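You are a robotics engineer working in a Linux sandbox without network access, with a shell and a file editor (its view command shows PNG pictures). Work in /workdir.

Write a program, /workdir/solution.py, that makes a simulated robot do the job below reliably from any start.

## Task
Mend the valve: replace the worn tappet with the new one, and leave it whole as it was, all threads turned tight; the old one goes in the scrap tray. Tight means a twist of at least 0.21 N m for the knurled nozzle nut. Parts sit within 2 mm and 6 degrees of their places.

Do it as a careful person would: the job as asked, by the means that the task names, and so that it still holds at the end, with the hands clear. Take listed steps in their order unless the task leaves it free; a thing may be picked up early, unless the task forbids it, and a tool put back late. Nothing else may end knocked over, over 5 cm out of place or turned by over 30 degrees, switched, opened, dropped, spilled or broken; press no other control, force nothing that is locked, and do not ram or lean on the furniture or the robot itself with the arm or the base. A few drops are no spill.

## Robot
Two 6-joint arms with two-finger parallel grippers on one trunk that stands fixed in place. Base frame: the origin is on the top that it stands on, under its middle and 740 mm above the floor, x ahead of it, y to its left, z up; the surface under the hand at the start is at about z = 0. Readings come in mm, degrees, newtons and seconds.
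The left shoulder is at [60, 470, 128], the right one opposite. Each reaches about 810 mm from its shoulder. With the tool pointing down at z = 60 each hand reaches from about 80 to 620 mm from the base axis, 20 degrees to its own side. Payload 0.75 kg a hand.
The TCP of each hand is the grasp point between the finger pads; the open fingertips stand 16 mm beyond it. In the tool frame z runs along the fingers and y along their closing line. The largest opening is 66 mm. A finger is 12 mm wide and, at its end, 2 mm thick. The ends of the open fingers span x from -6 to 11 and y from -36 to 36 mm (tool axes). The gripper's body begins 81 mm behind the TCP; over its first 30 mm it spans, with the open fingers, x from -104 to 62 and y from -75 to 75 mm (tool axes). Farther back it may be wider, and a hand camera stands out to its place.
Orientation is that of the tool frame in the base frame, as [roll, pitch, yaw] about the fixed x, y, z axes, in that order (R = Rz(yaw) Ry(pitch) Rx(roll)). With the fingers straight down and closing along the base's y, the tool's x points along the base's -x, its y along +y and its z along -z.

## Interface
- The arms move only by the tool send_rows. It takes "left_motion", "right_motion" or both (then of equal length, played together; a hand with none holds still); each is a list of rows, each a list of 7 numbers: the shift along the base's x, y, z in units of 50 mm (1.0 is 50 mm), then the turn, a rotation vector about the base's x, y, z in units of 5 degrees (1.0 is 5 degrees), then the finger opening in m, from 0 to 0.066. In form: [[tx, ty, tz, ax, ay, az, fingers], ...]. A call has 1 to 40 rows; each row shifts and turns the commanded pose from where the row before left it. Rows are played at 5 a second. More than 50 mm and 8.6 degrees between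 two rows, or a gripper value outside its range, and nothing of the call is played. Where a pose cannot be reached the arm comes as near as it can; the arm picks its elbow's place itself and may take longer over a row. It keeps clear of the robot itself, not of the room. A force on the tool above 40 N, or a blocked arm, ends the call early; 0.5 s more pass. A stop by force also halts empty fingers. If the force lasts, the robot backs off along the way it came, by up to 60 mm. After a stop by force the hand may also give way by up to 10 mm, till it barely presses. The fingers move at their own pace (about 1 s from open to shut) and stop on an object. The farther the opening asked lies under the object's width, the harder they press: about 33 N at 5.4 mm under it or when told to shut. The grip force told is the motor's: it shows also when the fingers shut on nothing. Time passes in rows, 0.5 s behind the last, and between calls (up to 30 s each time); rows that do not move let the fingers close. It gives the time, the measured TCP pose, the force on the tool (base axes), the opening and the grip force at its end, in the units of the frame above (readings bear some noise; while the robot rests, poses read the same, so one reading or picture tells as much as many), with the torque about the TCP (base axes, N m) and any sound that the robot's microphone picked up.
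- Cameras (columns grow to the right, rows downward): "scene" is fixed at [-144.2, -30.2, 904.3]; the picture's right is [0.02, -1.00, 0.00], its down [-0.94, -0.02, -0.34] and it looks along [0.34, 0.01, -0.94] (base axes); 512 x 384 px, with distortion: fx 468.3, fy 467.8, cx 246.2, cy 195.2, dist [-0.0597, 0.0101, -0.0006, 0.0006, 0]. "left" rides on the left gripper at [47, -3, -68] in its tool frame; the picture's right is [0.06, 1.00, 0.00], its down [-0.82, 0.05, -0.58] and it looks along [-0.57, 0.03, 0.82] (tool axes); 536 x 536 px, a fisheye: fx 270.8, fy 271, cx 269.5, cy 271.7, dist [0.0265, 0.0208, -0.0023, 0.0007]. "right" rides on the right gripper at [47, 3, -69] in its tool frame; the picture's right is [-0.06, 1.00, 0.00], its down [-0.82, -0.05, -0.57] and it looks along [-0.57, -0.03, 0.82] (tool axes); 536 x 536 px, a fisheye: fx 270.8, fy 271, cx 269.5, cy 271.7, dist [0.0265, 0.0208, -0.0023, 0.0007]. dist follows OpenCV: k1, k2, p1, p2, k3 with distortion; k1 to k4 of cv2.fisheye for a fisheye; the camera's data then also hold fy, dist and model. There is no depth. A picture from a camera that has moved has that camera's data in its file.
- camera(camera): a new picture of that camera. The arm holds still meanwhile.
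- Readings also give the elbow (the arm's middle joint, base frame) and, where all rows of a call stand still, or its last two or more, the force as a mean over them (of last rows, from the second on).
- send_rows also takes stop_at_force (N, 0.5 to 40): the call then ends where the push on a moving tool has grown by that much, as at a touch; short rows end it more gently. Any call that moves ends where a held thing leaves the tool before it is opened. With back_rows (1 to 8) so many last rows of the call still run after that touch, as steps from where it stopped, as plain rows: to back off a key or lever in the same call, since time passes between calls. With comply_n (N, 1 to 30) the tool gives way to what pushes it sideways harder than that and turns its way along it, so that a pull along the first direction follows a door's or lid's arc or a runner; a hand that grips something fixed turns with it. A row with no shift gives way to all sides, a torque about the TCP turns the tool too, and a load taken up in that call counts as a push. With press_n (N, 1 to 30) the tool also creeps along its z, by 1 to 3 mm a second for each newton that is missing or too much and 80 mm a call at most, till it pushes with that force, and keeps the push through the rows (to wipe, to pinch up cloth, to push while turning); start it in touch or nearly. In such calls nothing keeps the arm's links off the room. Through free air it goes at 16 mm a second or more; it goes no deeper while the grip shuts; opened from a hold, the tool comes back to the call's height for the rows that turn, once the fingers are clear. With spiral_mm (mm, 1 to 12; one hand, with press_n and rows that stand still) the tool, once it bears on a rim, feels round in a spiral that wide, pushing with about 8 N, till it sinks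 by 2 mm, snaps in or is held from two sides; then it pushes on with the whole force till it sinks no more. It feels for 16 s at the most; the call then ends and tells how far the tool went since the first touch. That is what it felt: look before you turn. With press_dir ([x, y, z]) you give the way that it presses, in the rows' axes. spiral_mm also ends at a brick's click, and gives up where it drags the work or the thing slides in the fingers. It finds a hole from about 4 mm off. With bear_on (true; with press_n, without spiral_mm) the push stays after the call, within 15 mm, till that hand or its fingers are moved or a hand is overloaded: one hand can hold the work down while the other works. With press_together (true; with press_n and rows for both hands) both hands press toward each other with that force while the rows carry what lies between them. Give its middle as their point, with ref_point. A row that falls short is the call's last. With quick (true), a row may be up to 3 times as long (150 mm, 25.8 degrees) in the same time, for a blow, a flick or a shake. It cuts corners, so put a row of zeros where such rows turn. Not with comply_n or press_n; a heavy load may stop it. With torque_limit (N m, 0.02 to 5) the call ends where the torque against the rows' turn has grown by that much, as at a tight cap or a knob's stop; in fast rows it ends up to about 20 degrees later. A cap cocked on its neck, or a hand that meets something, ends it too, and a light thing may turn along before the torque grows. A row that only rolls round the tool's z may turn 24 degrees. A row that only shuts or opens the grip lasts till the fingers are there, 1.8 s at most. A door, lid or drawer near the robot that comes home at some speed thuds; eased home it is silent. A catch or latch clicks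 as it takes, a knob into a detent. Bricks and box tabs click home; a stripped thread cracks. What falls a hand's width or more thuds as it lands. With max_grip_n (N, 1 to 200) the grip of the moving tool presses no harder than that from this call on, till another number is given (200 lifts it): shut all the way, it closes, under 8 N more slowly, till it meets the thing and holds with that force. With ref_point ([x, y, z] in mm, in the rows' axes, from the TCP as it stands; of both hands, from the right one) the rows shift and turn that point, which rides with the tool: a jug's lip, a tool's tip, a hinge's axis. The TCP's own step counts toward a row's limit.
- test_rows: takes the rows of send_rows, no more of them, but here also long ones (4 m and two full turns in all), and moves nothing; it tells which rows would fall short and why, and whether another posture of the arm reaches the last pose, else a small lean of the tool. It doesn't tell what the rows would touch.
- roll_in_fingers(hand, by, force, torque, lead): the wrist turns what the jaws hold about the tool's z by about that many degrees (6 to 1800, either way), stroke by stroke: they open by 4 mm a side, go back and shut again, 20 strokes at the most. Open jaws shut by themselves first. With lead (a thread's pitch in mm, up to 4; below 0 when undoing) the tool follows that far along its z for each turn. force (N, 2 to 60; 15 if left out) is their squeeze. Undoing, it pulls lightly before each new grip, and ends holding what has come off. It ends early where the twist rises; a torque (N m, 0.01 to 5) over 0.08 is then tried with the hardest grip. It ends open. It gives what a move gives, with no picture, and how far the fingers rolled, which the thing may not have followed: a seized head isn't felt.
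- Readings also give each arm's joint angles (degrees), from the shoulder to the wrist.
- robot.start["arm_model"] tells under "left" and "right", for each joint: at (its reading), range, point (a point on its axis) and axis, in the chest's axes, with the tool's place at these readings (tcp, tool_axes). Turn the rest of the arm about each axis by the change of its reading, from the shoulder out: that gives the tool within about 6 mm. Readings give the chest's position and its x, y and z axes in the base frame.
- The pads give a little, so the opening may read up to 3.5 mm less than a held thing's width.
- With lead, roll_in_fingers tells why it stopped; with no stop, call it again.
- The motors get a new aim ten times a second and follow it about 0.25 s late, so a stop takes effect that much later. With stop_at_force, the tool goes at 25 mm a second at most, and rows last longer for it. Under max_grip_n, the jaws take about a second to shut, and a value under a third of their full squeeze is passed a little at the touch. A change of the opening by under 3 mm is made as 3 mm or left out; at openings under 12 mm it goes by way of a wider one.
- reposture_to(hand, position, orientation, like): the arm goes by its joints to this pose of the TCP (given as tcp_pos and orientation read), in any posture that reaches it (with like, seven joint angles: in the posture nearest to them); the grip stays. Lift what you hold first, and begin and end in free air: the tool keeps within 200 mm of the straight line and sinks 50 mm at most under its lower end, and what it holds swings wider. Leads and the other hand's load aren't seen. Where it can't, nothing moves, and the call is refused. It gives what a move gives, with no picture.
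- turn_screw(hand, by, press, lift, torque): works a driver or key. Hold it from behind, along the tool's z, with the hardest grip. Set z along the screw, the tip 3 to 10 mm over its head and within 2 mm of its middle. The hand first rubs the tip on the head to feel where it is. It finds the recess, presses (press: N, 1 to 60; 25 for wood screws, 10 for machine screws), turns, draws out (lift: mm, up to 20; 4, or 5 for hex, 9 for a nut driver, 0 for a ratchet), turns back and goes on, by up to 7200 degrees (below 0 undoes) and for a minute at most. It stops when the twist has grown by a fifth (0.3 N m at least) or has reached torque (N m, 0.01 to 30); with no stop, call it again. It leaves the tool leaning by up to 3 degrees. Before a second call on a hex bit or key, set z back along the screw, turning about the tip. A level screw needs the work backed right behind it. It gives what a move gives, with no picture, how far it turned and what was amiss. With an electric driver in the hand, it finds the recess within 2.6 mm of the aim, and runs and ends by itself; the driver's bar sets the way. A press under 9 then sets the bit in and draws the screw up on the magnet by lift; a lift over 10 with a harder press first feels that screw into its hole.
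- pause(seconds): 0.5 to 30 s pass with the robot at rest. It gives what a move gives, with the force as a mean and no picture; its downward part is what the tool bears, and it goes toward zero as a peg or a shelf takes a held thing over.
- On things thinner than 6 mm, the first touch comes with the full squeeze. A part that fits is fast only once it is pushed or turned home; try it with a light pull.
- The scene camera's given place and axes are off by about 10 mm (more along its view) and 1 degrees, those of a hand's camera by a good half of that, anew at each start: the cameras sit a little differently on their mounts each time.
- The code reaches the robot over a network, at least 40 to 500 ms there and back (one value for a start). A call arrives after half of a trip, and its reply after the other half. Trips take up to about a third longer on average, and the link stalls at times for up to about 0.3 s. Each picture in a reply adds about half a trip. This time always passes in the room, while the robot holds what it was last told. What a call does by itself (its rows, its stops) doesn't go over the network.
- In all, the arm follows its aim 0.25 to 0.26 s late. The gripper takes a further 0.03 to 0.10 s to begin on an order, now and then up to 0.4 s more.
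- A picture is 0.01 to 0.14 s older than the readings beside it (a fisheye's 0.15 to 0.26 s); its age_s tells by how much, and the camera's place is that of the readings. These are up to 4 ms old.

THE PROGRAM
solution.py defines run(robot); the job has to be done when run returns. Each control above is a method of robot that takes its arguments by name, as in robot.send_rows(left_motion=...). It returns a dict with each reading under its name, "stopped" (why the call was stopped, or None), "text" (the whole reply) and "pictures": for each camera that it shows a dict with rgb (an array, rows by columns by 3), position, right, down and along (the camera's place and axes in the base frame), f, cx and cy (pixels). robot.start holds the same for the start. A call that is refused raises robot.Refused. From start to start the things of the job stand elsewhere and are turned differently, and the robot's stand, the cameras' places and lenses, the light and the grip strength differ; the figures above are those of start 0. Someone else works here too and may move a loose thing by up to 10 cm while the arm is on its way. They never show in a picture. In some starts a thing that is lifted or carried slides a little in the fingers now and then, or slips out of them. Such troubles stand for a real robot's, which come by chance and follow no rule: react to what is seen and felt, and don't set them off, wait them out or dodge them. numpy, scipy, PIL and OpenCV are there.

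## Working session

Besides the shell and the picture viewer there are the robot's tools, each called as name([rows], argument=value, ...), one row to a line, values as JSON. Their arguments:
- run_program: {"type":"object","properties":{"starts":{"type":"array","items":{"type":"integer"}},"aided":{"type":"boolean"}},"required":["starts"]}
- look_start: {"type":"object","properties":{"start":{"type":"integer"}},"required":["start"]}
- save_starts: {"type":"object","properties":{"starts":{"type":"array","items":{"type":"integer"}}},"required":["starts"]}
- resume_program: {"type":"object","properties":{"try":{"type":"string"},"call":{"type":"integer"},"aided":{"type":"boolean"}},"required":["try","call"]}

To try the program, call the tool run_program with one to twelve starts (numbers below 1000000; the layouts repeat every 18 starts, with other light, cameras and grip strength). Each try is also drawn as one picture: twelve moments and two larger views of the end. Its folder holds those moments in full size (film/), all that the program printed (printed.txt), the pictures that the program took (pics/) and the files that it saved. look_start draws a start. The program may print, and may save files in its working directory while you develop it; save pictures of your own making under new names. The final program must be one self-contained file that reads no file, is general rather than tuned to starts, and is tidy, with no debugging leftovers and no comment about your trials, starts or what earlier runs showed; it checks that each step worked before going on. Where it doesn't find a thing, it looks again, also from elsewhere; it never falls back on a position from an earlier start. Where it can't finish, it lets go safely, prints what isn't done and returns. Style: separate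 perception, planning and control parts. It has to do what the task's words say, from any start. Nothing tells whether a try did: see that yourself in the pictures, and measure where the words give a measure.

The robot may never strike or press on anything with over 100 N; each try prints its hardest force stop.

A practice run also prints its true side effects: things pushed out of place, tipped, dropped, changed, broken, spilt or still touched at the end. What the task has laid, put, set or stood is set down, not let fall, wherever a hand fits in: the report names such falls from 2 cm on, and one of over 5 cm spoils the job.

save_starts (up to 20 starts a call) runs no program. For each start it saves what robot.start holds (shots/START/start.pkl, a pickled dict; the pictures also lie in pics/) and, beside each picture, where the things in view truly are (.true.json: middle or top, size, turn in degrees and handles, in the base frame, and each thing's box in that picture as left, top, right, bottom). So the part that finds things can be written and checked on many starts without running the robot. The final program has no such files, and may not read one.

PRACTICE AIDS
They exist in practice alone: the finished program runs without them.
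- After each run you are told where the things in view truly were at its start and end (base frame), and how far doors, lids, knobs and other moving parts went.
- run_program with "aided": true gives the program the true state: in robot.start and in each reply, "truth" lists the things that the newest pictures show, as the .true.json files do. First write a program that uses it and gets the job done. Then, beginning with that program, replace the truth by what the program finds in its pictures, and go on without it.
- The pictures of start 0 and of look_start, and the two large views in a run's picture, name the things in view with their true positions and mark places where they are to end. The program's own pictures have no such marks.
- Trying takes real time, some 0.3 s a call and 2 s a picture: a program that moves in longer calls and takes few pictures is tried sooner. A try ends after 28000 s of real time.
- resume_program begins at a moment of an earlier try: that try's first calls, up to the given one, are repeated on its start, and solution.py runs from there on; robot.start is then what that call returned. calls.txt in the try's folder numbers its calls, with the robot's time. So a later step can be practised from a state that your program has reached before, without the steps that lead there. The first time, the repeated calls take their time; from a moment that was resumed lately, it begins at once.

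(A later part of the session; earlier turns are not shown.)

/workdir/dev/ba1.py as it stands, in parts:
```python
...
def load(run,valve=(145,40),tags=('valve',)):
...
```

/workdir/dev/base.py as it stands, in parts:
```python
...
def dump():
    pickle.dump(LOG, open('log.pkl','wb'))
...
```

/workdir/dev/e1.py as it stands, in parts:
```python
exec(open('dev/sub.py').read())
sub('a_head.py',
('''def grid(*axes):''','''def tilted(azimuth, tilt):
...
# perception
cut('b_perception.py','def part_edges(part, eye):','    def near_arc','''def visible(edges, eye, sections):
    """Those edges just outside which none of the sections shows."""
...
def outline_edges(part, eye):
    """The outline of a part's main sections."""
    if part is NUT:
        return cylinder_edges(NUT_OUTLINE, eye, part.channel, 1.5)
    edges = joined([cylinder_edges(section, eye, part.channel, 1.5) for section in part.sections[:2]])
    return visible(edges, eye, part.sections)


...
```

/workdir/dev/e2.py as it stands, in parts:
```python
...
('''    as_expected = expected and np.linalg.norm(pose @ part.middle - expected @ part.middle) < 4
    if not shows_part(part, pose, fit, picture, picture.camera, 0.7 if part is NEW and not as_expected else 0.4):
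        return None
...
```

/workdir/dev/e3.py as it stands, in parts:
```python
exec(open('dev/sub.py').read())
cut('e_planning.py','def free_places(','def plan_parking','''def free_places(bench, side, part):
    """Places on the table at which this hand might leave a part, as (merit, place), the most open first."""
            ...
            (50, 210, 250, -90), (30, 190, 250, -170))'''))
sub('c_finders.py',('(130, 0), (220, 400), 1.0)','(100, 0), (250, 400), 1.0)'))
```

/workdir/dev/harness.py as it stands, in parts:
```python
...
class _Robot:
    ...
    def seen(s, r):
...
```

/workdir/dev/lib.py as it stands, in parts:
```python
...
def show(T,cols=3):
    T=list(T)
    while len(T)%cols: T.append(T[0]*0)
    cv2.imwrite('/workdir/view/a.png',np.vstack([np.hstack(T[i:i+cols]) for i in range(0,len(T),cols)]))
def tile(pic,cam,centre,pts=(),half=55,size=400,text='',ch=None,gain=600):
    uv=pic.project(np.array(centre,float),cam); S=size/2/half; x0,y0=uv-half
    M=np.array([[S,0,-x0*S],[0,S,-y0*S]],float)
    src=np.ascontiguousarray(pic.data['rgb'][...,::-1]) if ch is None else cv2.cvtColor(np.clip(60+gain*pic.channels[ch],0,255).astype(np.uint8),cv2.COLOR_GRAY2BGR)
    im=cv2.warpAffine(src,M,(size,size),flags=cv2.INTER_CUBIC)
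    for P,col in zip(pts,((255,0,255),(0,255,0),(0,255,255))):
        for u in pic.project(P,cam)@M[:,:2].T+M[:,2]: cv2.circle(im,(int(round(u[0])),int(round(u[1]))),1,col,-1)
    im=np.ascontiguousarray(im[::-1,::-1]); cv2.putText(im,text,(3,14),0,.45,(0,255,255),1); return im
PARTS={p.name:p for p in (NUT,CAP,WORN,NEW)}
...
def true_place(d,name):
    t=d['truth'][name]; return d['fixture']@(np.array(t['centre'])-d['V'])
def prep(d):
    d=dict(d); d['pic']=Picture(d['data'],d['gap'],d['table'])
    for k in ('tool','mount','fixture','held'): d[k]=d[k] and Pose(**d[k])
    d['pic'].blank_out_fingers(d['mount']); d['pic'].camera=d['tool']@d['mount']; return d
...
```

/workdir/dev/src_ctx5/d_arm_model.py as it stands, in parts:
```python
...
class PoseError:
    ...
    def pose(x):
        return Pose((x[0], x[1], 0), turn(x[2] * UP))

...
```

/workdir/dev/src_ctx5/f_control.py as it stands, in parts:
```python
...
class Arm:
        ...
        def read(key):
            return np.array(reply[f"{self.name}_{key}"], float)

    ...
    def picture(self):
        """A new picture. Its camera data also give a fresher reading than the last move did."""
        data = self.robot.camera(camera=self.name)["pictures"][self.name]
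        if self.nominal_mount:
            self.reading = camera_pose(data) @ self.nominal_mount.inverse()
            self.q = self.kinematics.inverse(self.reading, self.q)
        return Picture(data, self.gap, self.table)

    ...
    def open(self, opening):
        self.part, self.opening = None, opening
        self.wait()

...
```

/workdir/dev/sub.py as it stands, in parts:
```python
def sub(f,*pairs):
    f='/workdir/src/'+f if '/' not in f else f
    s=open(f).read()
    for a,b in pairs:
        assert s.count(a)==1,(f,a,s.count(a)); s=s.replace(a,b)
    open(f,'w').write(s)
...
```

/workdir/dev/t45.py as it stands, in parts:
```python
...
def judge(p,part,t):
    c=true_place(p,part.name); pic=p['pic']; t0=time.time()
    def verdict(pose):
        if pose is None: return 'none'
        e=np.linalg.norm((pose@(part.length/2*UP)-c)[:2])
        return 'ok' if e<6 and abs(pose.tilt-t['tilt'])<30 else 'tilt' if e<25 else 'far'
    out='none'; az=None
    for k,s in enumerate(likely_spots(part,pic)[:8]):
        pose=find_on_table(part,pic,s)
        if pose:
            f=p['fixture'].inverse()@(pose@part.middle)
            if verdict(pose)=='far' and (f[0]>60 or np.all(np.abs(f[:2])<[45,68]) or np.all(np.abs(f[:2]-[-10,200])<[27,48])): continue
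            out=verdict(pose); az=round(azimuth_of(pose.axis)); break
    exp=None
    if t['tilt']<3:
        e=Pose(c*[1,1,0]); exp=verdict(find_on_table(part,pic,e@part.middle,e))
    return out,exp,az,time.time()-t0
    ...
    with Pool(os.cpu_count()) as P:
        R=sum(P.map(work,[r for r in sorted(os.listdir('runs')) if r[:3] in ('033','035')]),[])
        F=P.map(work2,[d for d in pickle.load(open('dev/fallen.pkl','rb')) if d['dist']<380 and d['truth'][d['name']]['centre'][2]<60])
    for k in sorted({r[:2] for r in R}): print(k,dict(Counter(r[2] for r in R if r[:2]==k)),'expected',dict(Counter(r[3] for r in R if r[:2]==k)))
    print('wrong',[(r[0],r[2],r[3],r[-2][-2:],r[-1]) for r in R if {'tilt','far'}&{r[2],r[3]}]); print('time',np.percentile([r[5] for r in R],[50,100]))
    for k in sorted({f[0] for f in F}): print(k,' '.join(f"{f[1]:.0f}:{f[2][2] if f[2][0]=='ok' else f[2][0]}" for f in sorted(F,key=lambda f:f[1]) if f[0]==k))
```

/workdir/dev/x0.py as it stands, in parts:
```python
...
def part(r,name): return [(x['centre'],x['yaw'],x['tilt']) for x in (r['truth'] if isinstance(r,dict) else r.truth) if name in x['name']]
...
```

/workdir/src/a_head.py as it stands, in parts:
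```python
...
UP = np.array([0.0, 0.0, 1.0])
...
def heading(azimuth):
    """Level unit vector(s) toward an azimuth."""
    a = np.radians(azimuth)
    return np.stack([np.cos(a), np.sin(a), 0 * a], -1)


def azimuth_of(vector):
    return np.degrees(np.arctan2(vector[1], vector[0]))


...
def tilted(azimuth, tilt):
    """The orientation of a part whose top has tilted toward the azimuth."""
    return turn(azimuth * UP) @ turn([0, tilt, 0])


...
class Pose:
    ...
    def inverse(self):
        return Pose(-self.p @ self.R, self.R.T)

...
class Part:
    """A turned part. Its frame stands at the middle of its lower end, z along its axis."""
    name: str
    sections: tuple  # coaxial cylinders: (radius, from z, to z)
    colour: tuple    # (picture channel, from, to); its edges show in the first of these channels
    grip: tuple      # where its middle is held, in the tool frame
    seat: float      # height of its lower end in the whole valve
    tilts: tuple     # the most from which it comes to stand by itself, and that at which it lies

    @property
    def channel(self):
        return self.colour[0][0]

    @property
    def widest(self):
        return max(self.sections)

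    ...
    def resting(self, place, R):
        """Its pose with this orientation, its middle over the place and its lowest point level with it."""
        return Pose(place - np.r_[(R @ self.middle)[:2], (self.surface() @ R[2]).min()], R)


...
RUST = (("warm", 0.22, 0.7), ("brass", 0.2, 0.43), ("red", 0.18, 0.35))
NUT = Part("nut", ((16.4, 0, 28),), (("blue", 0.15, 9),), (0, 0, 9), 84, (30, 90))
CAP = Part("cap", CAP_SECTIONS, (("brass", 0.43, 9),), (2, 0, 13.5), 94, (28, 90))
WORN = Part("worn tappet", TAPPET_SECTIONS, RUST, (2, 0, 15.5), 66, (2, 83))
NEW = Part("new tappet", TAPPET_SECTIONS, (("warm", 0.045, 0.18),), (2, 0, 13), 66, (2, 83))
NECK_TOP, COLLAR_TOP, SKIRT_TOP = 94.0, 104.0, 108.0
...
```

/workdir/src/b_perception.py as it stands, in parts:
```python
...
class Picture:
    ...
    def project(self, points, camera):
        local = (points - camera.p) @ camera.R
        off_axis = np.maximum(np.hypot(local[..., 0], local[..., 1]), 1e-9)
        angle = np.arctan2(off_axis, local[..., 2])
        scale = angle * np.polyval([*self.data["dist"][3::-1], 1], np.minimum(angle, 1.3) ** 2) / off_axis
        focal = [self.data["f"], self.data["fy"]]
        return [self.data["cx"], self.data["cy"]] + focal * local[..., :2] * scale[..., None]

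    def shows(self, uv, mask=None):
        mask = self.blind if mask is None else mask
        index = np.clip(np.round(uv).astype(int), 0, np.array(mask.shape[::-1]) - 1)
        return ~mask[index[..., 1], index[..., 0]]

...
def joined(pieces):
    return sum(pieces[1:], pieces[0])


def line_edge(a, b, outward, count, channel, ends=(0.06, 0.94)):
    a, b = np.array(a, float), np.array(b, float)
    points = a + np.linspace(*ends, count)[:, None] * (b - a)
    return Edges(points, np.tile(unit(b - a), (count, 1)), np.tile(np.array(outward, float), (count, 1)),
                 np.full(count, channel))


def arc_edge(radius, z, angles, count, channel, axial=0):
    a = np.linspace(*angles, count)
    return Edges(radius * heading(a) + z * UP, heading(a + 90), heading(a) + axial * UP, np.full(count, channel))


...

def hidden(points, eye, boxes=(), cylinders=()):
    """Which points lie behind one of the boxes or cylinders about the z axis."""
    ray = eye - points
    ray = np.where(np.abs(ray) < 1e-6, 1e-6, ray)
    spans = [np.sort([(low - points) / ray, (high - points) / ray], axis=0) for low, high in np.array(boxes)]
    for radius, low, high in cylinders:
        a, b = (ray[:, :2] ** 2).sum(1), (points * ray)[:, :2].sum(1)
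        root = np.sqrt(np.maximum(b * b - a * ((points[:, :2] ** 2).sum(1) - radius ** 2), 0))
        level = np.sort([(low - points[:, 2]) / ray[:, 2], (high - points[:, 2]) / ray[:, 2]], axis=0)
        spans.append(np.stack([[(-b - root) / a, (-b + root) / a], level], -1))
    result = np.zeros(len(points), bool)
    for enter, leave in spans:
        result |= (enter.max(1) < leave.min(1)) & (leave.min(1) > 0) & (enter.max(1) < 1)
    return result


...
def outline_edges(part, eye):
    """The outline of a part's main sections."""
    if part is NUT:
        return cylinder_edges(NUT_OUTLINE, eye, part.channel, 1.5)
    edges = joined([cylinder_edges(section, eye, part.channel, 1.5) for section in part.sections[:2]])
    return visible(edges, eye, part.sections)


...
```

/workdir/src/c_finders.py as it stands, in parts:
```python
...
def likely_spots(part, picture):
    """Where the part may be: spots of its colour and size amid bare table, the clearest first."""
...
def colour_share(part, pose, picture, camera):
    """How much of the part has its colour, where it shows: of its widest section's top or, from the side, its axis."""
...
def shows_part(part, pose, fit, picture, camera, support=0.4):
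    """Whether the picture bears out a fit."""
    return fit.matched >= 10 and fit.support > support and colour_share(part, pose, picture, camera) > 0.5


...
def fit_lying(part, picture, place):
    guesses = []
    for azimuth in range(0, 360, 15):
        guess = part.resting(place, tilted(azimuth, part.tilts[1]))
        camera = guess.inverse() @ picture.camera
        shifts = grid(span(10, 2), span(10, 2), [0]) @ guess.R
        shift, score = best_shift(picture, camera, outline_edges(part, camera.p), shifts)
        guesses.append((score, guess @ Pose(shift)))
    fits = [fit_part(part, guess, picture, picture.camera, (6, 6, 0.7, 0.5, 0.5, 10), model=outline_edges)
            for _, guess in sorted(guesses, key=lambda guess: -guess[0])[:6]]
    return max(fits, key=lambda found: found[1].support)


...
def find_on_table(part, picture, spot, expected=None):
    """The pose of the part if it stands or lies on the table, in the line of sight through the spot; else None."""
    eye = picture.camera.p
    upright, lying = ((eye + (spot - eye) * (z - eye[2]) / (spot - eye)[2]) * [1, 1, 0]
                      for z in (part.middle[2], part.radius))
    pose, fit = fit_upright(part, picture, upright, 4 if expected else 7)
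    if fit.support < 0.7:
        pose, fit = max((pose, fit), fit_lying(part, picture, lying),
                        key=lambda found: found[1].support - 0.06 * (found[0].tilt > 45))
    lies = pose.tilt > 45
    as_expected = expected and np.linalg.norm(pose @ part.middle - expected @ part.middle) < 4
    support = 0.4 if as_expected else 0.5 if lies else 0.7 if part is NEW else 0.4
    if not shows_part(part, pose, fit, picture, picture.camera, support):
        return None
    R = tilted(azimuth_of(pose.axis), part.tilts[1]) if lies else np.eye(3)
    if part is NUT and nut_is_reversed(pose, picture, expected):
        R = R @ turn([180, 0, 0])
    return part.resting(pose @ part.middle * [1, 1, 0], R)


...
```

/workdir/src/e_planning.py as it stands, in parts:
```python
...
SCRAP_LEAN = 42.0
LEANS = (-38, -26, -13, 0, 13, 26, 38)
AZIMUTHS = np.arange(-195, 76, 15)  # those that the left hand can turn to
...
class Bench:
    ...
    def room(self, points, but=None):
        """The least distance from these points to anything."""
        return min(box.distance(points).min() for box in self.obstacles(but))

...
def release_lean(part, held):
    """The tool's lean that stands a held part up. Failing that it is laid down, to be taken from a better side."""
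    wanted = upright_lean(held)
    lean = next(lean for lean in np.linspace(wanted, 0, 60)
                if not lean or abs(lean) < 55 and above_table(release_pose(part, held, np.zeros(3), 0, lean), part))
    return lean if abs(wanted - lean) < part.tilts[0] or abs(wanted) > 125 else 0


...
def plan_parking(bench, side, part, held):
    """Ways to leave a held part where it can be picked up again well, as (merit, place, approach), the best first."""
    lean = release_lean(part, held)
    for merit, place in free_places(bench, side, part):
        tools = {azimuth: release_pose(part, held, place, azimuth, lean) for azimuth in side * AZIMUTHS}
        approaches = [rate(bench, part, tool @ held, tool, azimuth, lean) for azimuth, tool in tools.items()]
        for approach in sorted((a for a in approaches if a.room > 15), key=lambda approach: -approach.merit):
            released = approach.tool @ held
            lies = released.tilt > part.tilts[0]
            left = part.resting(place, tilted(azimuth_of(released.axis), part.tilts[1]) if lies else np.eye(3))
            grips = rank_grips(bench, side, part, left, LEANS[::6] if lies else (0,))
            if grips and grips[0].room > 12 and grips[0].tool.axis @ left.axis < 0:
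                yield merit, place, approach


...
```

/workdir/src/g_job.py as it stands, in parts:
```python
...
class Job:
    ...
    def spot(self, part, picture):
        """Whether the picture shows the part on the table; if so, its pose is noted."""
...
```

run_program(starts=[1,2,3,4], aided=true)

```text
start 1: the program ran to its end; ended at 477 s after 241 calls; force stops 0; side effects: none; picture: runs/036_start1/film.png
truly, at the start (base frame, mm): new tappet middle [78.0, 139.0, 24.0], turned 78.0 degrees; brass nozzle cap middle [95.0, 40.0, 109.0], turned -90.0 degrees; knurled nozzle nut middle [95.0, 40.0, 98.0], turned -90.0 degrees; scrap tray top [85.0, -210.0, 4.0], turned -90.0 degrees; leaflet middle [302.0, 70.0, 133.0], turned -90.0 degrees; scrap tray middle [85.0, -210.0, 11.0], turned -90.0 degrees; tappet block middle [85.0, 240.0, 17.0], turned -90.0 degrees; seal kit carton middle [345.0, 500.0, 43.0], turned -94.0 degrees
truly, at the end (base frame, mm): new tappet middle [30.0, 147.0, 7.0], turned 79.0 degrees; brass nozzle cap middle [-14.0, 100.0, 9.0], turned -128.0 degrees; knurled nozzle nut middle [2.0, 233.0, 17.0], turned 112.0 degrees; worn tappet middle [90.0, -223.0, 11.0], turned 111.0 degrees; scrap tray top [85.0, -210.0, 4.0], turned -90.0 degrees; tappet block middle [85.0, 240.0, 17.0], turned -90.0 degrees; scrap tray middle [85.0, -210.0, 11.0], turned -90.0 degrees; leaflet middle [302.0, 70.0, 133.0], turned -90.0 degrees; seal kit carton middle [345.0, 500.0, 43.0], turned -94.0 degrees
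STAGED nut [  2. 233.  17.] 90
STAGED cap [-14. 100.   9.] 121
STAGED worn tappet [ 12. -97.   7.] 83
STAGED new tappet [ 30. 147.   7.] 83
Stopped: no hand can get at the new tappet. Not done: insert new tappet, refit cap, refit nut

start 2: the program ran to its end; ended at 509 s after 257 calls; force stops 0; side effects: none; picture: runs/036_start2/film.png
truly, at the start (base frame, mm): new tappet middle [174.0, -71.0, 24.0], turned 136.0 degrees; brass nozzle cap middle [145.0, 40.0, 109.0], turned -90.0 degrees; knurled nozzle nut middle [145.0, 40.0, 98.0], turned -90.0 degrees; scrap tray top [135.0, -210.0, 4.0], turned -90.0 degrees; leaflet middle [358.0, 95.0, 133.0], turned -85.0 degrees; scrap tray middle [135.0, -210.0, 11.0], turned -90.0 degrees; tappet block middle [135.0, 240.0, 17.0], turned -90.0 degrees
truly, at the end (base frame, mm): new tappet middle [233.0, -237.0, 7.0], turned -149.0 degrees; brass nozzle cap middle [35.0, 149.0, 9.0], turned -118.0 degrees; knurled nozzle nut middle [6.0, 281.0, 17.0], turned -86.0 degrees; worn tappet middle [117.0, -207.0, 11.0], turned 41.0 degrees; scrap tray top [135.0, -210.0, 4.0], turned -90.0 degrees; tappet block middle [135.0, 240.0, 17.0], turned -90.0 degrees; scrap tray middle [135.0, -210.0, 11.0], turned -90.0 degrees; leaflet middle [358.0, 95.0, 133.0], turned -85.0 degrees
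STAGED nut [  6. 281.  17.] 90
STAGED cap [ 35. 149.   9.] 121
STAGED worn tappet [  35. -245.    7.] 83
STAGED new tappet [ 233. -237.    7.] 83
Stopped: no hand can get at the new tappet. Not done: insert new tappet, refit cap, refit nut

start 3: the program ran to its end; ended at 338 s after 187 calls; force stops 0; side effects: none; picture: runs/036_start3/film.png
truly, at the start (base frame, mm): new tappet middle [191.0, 129.0, 24.0], turned 151.0 degrees; brass nozzle cap middle [145.0, 40.0, 109.0], turned -90.0 degrees; knurled nozzle nut middle [145.0, 40.0, 98.0], turned -90.0 degrees; scrap tray top [135.0, -210.0, 4.0], turned -90.0 degrees; leaflet middle [366.0, -30.0, 133.0], turned -90.0 degrees; tappet block middle [135.0, 240.0, 17.0], turned -90.0 degrees; scrap tray middle [135.0, -210.0, 11.0], turned -90.0 degrees; seal kit carton middle [395.0, 500.0, 43.0], turned -94.0 degrees
truly, at the end (base frame, mm): new tappet middle [17.0, 110.0, 7.0], turned 66.0 degrees; brass nozzle cap middle [21.0, -230.0, 9.0], turned -83.0 degrees; knurled nozzle nut middle [-2.0, 232.0, 17.0], turned -111.0 degrees; worn tappet middle [148.0, -215.0, 11.0], turned 112.0 degrees; scrap tray top [135.0, -210.0, 4.0], turned -90.0 degrees; tappet block middle [135.0, 240.0, 17.0], turned -90.0 degrees; scrap tray middle [135.0, -210.0, 11.0], turned -90.0 degrees; seal kit carton middle [395.0, 500.0, 43.0], turned -94.0 degrees; leaflet middle [366.0, -30.0, 133.0], turned -90.0 degrees
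STAGED nut [ -2. 232.  17.] 90
STAGED cap [  21. -230.    9.] 121
STAGED worn tappet [  47. -278.    7.] 83
STAGED new tappet [ 17. 110.   7.] 83
Stopped: no hand can get at the new tappet. Not done: insert new tappet, refit cap, refit nut

start 4: the program ran to its end; ended at 2809 s after 1185 calls; force stops 0; side effects: none; picture: runs/036_start4/film.png
truly, at the start (base frame, mm): new tappet middle [22.0, 172.0, 24.0], turned 94.0 degrees; brass nozzle cap middle [145.0, 40.0, 109.0], turned -90.0 degrees; knurled nozzle nut middle [145.0, 40.0, 98.0], turned -90.0 degrees; scrap tray top [135.0, -210.0, 4.0], turned -90.0 degrees; leaflet middle [322.0, 5.0, 133.0], turned -92.0 degrees; tappet block middle [135.0, 240.0, 17.0], turned -90.0 degrees; scrap tray middle [135.0, -210.0, 11.0], turned -90.0 degrees; seal kit carton middle [395.0, 500.0, 43.0], turned -94.0 degrees
truly, at the end (base frame, mm): new tappet middle [72.0, 131.0, 7.0], turned 71.0 degrees; brass nozzle cap middle [26.0, -136.0, 9.0], turned -24.0 degrees; knurled nozzle nut middle [30.0, 249.0, 17.0], turned -134.0 degrees; worn tappet middle [123.0, -220.0, 11.0], turned -56.0 degrees; scrap tray top [135.0, -210.0, 4.0], turned -90.0 degrees; tappet block middle [135.0, 240.0, 17.0], turned -90.0 degrees; scrap tray middle [135.0, -210.0, 11.0], turned -90.0 degrees; seal kit carton middle [395.0, 500.0, 43.0], turned -94.0 degrees; leaflet middle [322.0, 5.0, 133.0], turned -92.0 degrees
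STAGED nut [ 30. 249.  17.] 90
STAGED cap [  26. -136.    9.] 121
STAGED worn tappet [  18. -252.    7.] 83
STAGED new tappet [ 72. 131.   7.] 83
Setback: the new tappet could not be picked up.
Setback: the new tappet could not be picked up.
Setback: the new tappet could not be picked up.
Setback: the new tappet could not be picked up.
Setback: the new tappet could not be picked up.
Setback: the new tappet could not be picked up.
Setback: the new tappet could not be picked up.
Stopped: the new tappet gave too much trouble. Not done: insert new tappet, refit cap, refit nut
```

```bash
cd /workdir && cat > dev/ev.sh <<'E'
# usage: ev.sh RUN from to -- events only
awk -v a=$2 -v b=$3 '$1>=a && $1<=b' /workdir/runs/$1/log.txt | grep -E "${4:-STAGED|spot.*True|pick |set_down|grasp|raises|MOVED|STOPPED|reaches False|search|slide|let_go|on_valve|locate}" | sed -E 's/^ *([0-9]+) +[0-9.]+ +/\1 /; s/ lag\[[^]]*\]//; s/ trim\[[^]]*\]//; s/ T[-0-9.]+//; s/ yaw [-0-9.]+//; s/array//; s/\[ +/[/g; s/ +\]/]/g; s/  +/ /g; s/\.0\b//g; s/\. / /g; s/\.\]/]/g; s/, / /g; s/new tappet/new/g; s/worn tappet/worn/g' | cut -c1-${W:-190}
E
for s in 1 3; do echo == $s; n=$(grep "STAGED new" runs/036_start$s/log.txt | awk '{print $1}'); sh dev/ev.sh 036_start$s $n 999 | head -30; done; echo == 4;  n=$(grep "STAGED new" runs/036_start4/log.txt | awk '{print $1}'); sh dev/ev.sh 036_start4 $n 999 | head -40
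```

```text
== 1
196 STAGED new (([30. 147. 7]) 83 79)
196 search new
203 spot new True [30.2 148.2 6.9] tilt 83 to 19 (([30. 147. 7]) 83 79)
205 pick left new az 19 lean -26 room 2
208 spot new True [29.3 146.1 6.9] tilt 83 to 18 (([30. 147. 7]) 83 79)
210 search new
217 spot new True [30.4 147.8 6.9] tilt 83 to 17 (([30. 147. 7]) 83 79)
219 pick left new az -163 lean 26 room 5
222 search new
229 spot new True [30.3 148.1 6.9] tilt 83 to 21 (([30. 147. 7]) 83 79)
231 pick left new az 21 lean -26 room 2
234 spot new True [29.9 147.8 6.9] tilt 83 to 32 (([30. 147. 7]) 83 79)
236 search new
240 spot new True [-70.9 -14.5 6.9] tilt 83 to -174 (([30. 147. 7]) 83 79)
240 raises Failure('no hand can get at the new')
240 raises Failure('no hand can get at the new')
== 3
184 STAGED new (([17. 110. 7]) 83 66)
184 search new
186 spot new True [-19.6 -69.7 6.9] tilt 83 to 22 (([17. 110. 7]) 83 66)
186 raises Failure('no hand can get at the new')
186 raises Failure('no hand can get at the new')
== 4
203 STAGED new (([72. 131. 7]) 83 71)
203 search new
205 spot new True [71.6 131 6.9] tilt 83 to -177 (([72. 131. 7]) 83 71)
206 pick left new az 3 lean 38 room 18
209 search new
216 spot new True [71.4 130.4 6.9] tilt 83 to -162 (([72. 131. 7]) 83 71)
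218 pick left new az 18 lean 26 room 4
221 search new
228 spot new True [71.3 130.1 6.9] tilt 83 to -162 (([72. 131. 7]) 83 71)
230 pick left new az -162 lean -13 room 22
233 search new
240 spot new True [71.6 129.8 6.9] tilt 83 to -158 (([72. 131. 7]) 83 71)
242 pick left new az 22 lean 26 room 3
245 search new
252 spot new True [71.7 130 6.9] tilt 83 to -162 (([72. 131. 7]) 83 71)
254 pick left new az -162 lean -13 room 22
257 search new
261 spot new True [71.5 127.7 6.9] tilt 83 to -162 (([72. 131. 7]) 83 71)
262 pick left new az 18 lean 13 room 24
265 search new
272 spot new True [71 130.2 6.9] tilt 83 to -161 (([72. 131. 7]) 83 71)
274 pick left new az -161 lean -13 room 22
277 search new
284 spot new True [71.6 130.3 6.9] tilt 83 to -159 (([72. 131. 7]) 83 71)
286 pick left new az 21 lean 26 room 3
289 search new
296 spot new True [71.9 130 6.9] tilt 83 to -158 (([72. 131. 7]) 83 71)
298 pick left new az -158 lean -13 room 24
301 spot new True [71.9 129.5 6.9] tilt 83 to -161 (([72. 131. 7]) 83 71)
303 search new
310 spot new True [80.8 129.3 6.9] tilt 83 to -16 (([72. 131. 7]) 83 71)
312 pick left new az -16 lean 0 room 11
315 search new
322 spot new True [72 130 6.9] tilt 83 to -161 (([72. 131. 7]) 83 71)
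324 pick left new az 19 lean 26 room 3
327 search new
334 spot new True [80.5 129.6 6.9] tilt 83 to -16 (([72. 131. 7]) 83 71)
336 pick left new az -16 lean 0 room 11
339 search new
348 spot new True [-61.8 63.9 6.9] tilt 83 to -16 (([72. 131. 7]) 83 71)
```

```bash
cd /workdir && cat > dev/t49.py <<'E'
exec(open('/workdir/dev/lib.py').read())
import os
D=[]
for run in sorted(os.listdir('runs')):
    if run[:3] not in sys.argv[1:]: continue
    L=pickle.load(open(f'runs/{run}/looks.pkl','rb')); cnt={}
    for i,d in enumerate(L):
        if d['V'] is None: continue
        p=None
        for n in PARTS:
            t=d['truth'].get(n)
            if not t or n==d['part'] or t['tilt']<60 or t['centre'][2]>20 or (n=='worn tappet' and t['centre'][2]>9): continue
            p=p or prep(d); c=true_place(p,n); uv=p['pic'].project(c,p['pic'].camera); dist=np.linalg.norm(c-p['pic'].camera.p)
            k=(n,round(dist/25)); 
            if p['pic'].shows(uv) and dist<380 and cnt.get(k,0)<2: D.append(dict(d,run=run,i=i,name=n,dist=dist)); cnt[k]=cnt.get(k,0)+1
pickle.dump(D,open('dev/fallen2.pkl','wb'))
from collections import Counter
print(Counter((d['run'][-2:],d['name'],d['truth'][d['name']]['tilt']) for d in D))
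T=[]; seen={}
for d in sorted(D,key=lambda d:(d['run'],d['dist'])):
    k=(d['run'],d['name']); seen[k]=seen.get(k,0)+1
    if d['name']=='new tappet' and seen[k] in (1,3,5,8):
        p=prep(d)
        for ch in (None,'warm'): T.append(tile(p['pic'],p['pic'].camera,true_place(p,d['name']),[],270*36/d['dist'],170,f"{d['run'][-1:]} #{d['i']} d{d['dist']:.0f}",ch,1500))
show(T,8)
E
python3 dev/t49.py 036
```

```text
Counter({('t4', 'nut', 90): 14, ('t1', 'cap', 121): 12, ('t4', 'new tappet', 83): 10, ('t1', 'nut', 90): 9, ('t1', 'new tappet', 83): 8, ('t3', 'cap', 121): 8, ('t2', 'cap', 121): 6, ('t2', 'worn tappet', 83): 6, ('t4', 'cap', 121): 6, ('t4', 'worn tappet', 83): 6, ('t1', 'worn tappet', 83): 4, ('t2', 'new tappet', 83): 4, ('t3', 'nut', 90): 4, ('t3', 'worn tappet', 83): 3, ('t2', 'nut', 90): 2, ('t3', 'new tappet', 83): 2})
```

View /workdir/view/a.png

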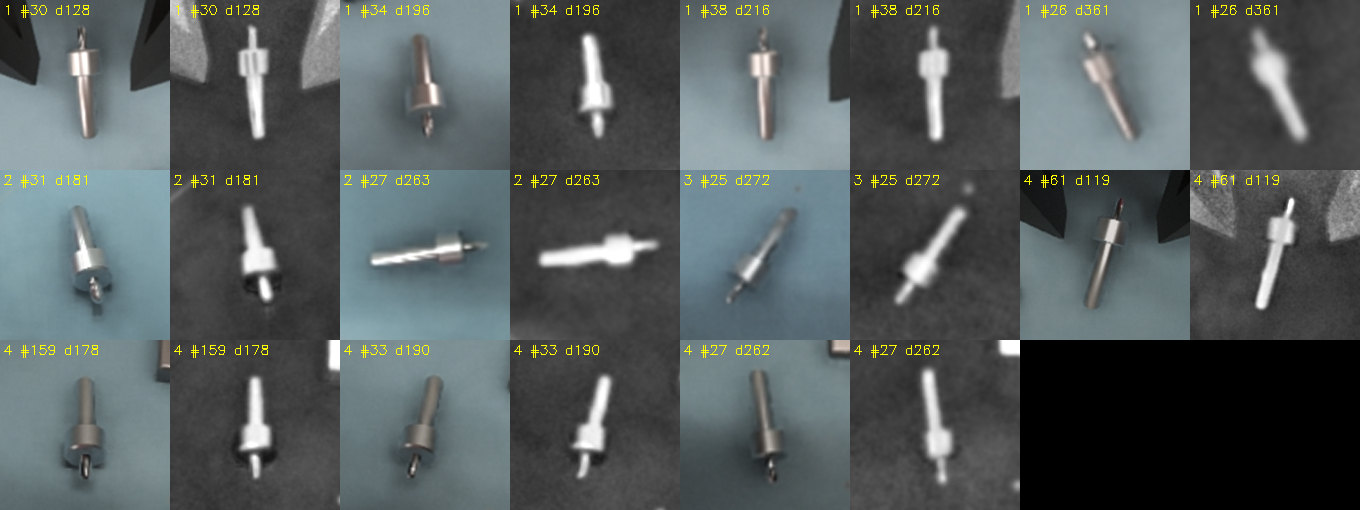

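```bash
cd /workdir && cat > dev/e4.py <<'E'
exec(open('dev/sub.py').read())
sub('a_head.py',
('''    tilts: tuple     # the most from which it comes to stand by itself, and that at which it lies
''','''    steady: float    # the tilt from which it still comes to stand by itself
    lying: tuple     # the tilts at which it lies
'''),('84, (30, 90))','84, 33, (90,))'),('94, (28, 90))','94, 32, (90, 121))'),('RUST, (2, 0, 15.5), 66, (2, 83))','RUST, (2, 0, 15.5), 66, 2, (83,))'),('(2, 0, 13), 66, (2, 83))','(2, 0, 13), 66, 2, (83,))'))
sub('b_perception.py',
('''def hidden(points''','''def sheen_edges(section, eye, channel):
    """The outline of the band in which a lying steel cylinder, with its -x side up, mirrors the room."""
    radius, low, high = section
    angles = 180 + azimuth_of(-eye) / 2 + np.array([-48, 48])
    pieces = [arc_edge(radius, z, angles, int(radius), channel, 9 * end) for z, end in ((low, -1), (high, 1))]
    for point, out in zip(radius * heading(angles), heading(angles + [-90, 90])):
        pieces.append(line_edge(point + low * UP, point + high * UP, out, (high - low) // 2, channel, (0.15, 0.85)))
    return joined(pieces)


def hidden(points'''),
('''    """The outline of a part's main sections."""
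    if part is NUT:
''','''    """The outline of a part, as it shows when it lies."""
    if part is NEW:
        stem, collar, pin = (sheen_edges(section, eye, part.channel) for section in part.sections)
        return stem[stem.points[:, 2] < 24] + collar[np.abs(collar.points[:, 1]) > 3.5] + pin[pin.points[:, 2] > 41]
    if part is NUT:
'''))
sub('c_finders.py',
('''    for azimuth in range(0, 360, 15):
        guess = part.resting(place, tilted(azimuth, part.tilts[1]))
''','''    for azimuth, tilt in itertools.product(range(0, 360, 12), part.lying):
        guess = part.resting(place, tilted(azimuth, tilt))
'''),
('''    support = 0.4 if as_expected else 0.5 if lies else 0.7 if part is NEW else 0.4
    if not shows_part(part, pose, fit, picture, picture.camera, support):''','''    if not shows_part(part, pose, fit, picture, picture.camera, 0.7 if part is NEW and not as_expected else 0.4):'''),
('''    lies = pose.tilt > 45
''',''),
('tilted(azimuth_of(pose.axis), part.tilts[1]) if lies else np.eye(3)','tilted(azimuth_of(pose.axis), pose.tilt) if pose.tilt > 45 else np.eye(3)'))
sub('e_planning.py',('< part.tilts[0] or','< part.steady or'),('> part.tilts[0]','> part.steady'),('part.tilts[1]','part.lying[0]'),
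('LEANS = (-38, -26, -13, 0, 13, 26, 38)','LEANS = (-45, -36, -25, -13, 0, 13, 25, 36, 45)'),('LEANS[::6] if lies','(-45, 45) if lies'))
s=open('dev/t45.py').read()
s=s.replace("[d for d in pickle.load(open('dev/fallen.pkl','rb')) if","[d for d in pickle.load(open('dev/fallen.pkl','rb'))+pickle.load(open('dev/fallen2.pkl','rb')) if d['truth'][d['name']]['tilt']!=147 and")
s=s.replace("R=sum(P.map(work,[r for r in sorted(os.listdir('runs')) if r[:3] in ('033','035')]),[])","R=sum(P.map(work,[r for r in sorted(os.listdir('runs')) if r[:3] in sys.argv[1:]]),[])").replace("print('time',np.percentile([r[5] for r in R],[50,100]))","R and print('time',np.percentile([r[5] for r in R],[50,100]))")
s=s.replace("abs(pose.tilt-t['tilt'])<30","abs(pose.tilt-t['tilt'])<(25 if part is WORN else 10)").replace("else 'tilt' if e<25","else f'T{pose.tilt:.0f}' if e<25").replace("{'tilt','far'}&{r[2],r[3]}","{r[2],r[3]}-{'ok','none'}").replace("find_on_table(part,pic,s)","find_on_table(part,pic,s-part.widest[2]*UP+part.middle)").replace("if verdict(pose)=='far' and (f[0]>60 or","if verdict(pose)=='far' and (f[0]>90 or np.linalg.norm(pose.p[:2])<45 or")
open('dev/t45.py','w').write(s)
E
python3 dev/e4.py; python3 dev/t45.py
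```

```text
wrong []
('cap', '46', 90) 155:12 197:11 201:8 206:5 208:11 217:T121 221:6 223:9 226:none 232:T0 236:13 241:T0 247:T0 255:5 261:T121 264:T121 265:14 274:none 285:8 297:none 344:T121 362:18 364:5 377:16
('cap', 't1', 121) 154:139 162:138 226:T0 233:T0 240:133 248:none 264:T0 267:T0 300:none 333:none 371:T121 371:T121
('cap', 't2', 121) 238:128 246:128 264:T121 270:123 357:T0 358:T0
('cap', 't3', 121) 99:-176 109:-175 174:T121 192:T90 263:-179 268:T121 373:-151 374:T0
('cap', 't4', 121) 201:-114 253:T121 284:-116 351:T0 355:T0 377:-120
('new tappet', '45', 83) 156:none 198:113 204:116 224:none 229:none 256:115 258:115 269:none 270:117 271:none 274:none 281:none 302:none 311:116 323:none 345:T0 346:117
('new tappet', 't1', 83) 128:24 130:none 196:none 213:24 216:25 269:24 361:25 361:25
('new tappet', 't2', 83) 181:none 182:none 263:-86 289:-86
('new tappet', 't3', 83) 272:150 364:150
('new tappet', 't4', 83) 119:none 121:none 178:none 180:none 190:none 205:-172 243:-171 262:-170 349:-170 349:-170
('nut', '45', 90) 146:61 146:-120 214:-121 215:60 250:141 251:142 252:-39 258:59 276:60 284:60 284:60 287:60 290:60 306:61 314:60 318:59 328:58 335:none 342:59 344:none 349:-117 371:60
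('nut', '46', 90) 138:77 147:-104 149:-103 150:77 217:77 217:77 223:75 227:-104 228:76 233:77 234:76 237:76 243:77 245:77 247:77 259:77 259:77 264:77 267:76 268:76 293:-104 295:none 303:76 315:76 317:none 318:-103 348:-102 351:none 356:74
('nut', '47', 90) 146:-130 180:49 199:none 214:-131 214:-131 226:50 236:49 248:49 253:49 269:-131 296:49 305:51 329:-130 347:none 369:-130 378:-127
('nut', 't1', 90) 153:-158 206:-156 258:-157 264:22 273:-159 301:-159 308:19 374:27 375:27
('nut', 't2', 90) 257:-178 295:2
('nut', 't3', 90) 259:-20 286:-20 372:-19 372:-19
('nut', 't4', 90) 148:-45 157:135 168:none 168:none 192:134 196:-46 217:-45 232:-44 250:-44 270:135 362:136 362:-46 363:-44 364:136
('worn tappet', '48', 83) 183:96 203:none 207:none 217:none 218:none 235:95 247:none 258:none 291:92 360:96 365:99 368:97 378:none
('worn tappet', '51', 107) 154:-53 155:-52 156:-54 164:-56 214:-50 223:-51 223:-51 224:-50 233:-50 285:-49 304:-28 305:-45 309:-39 328:-47 356:-55 379:-58
('worn tappet', 't1', 83) 136:-14 219:-15 276:-19 371:-12
('worn tappet', 't2', 83) 129:149 182:153 214:153 266:147 374:153 374:148
('worn tappet', 't3', 83) 128:144 204:none 269:T0
('worn tappet', 't4', 83) 117:164 178:none 202:167 257:T0 376:165 378:165
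```

```bash
cd /workdir && cat > dev/t46.py <<'E'
exec(open('/workdir/dev/lib.py').read())
T=[]; name=sys.argv[1]; part=PARTS[name]
D=[d for d in pickle.load(open('dev/fallen.pkl','rb'))+pickle.load(open('dev/fallen2.pkl','rb')) if d['name']==name and d['truth'][name]['centre'][2]<20 and d['truth'][name]['tilt']!=147]
for d in sorted(D,key=lambda d:d['dist'])[:int(sys.argv[2])]:
    p=prep(d); pic=p['pic']; c=true_place(p,name); S=likely_spots(part,pic); eye=pic.camera.p
    S=eye+(S-eye)*((part.radius-eye[2])/(S-eye)[:,2:]); k=np.linalg.norm(S-c,axis=1).argmin() if len(S) else None
    ok=k is not None and np.linalg.norm(S[k]-c)<25
    pose,fit=fit_lying(part,pic,(S[k] if ok else c)*[1,1,0])
    T.append(tile(pic,pic.camera,c,[pose@outline_edges(part,pose.inverse()@pic.camera.p).points],270*30/d['dist'],260,f'{k if ok else None} s{fit.support:.2f} n{fit.matched} c{colour_share(part,pose,pic,pic.camera):.2f} t{pose.tilt:.0f}/{d["truth"][name]["tilt"]}',ch=sys.argv[3],gain=float(sys.argv[4])))
show(T,5)
E
python3 dev/t46.py "new tappet" 15 warm 1200
```

```text
(no output)
```

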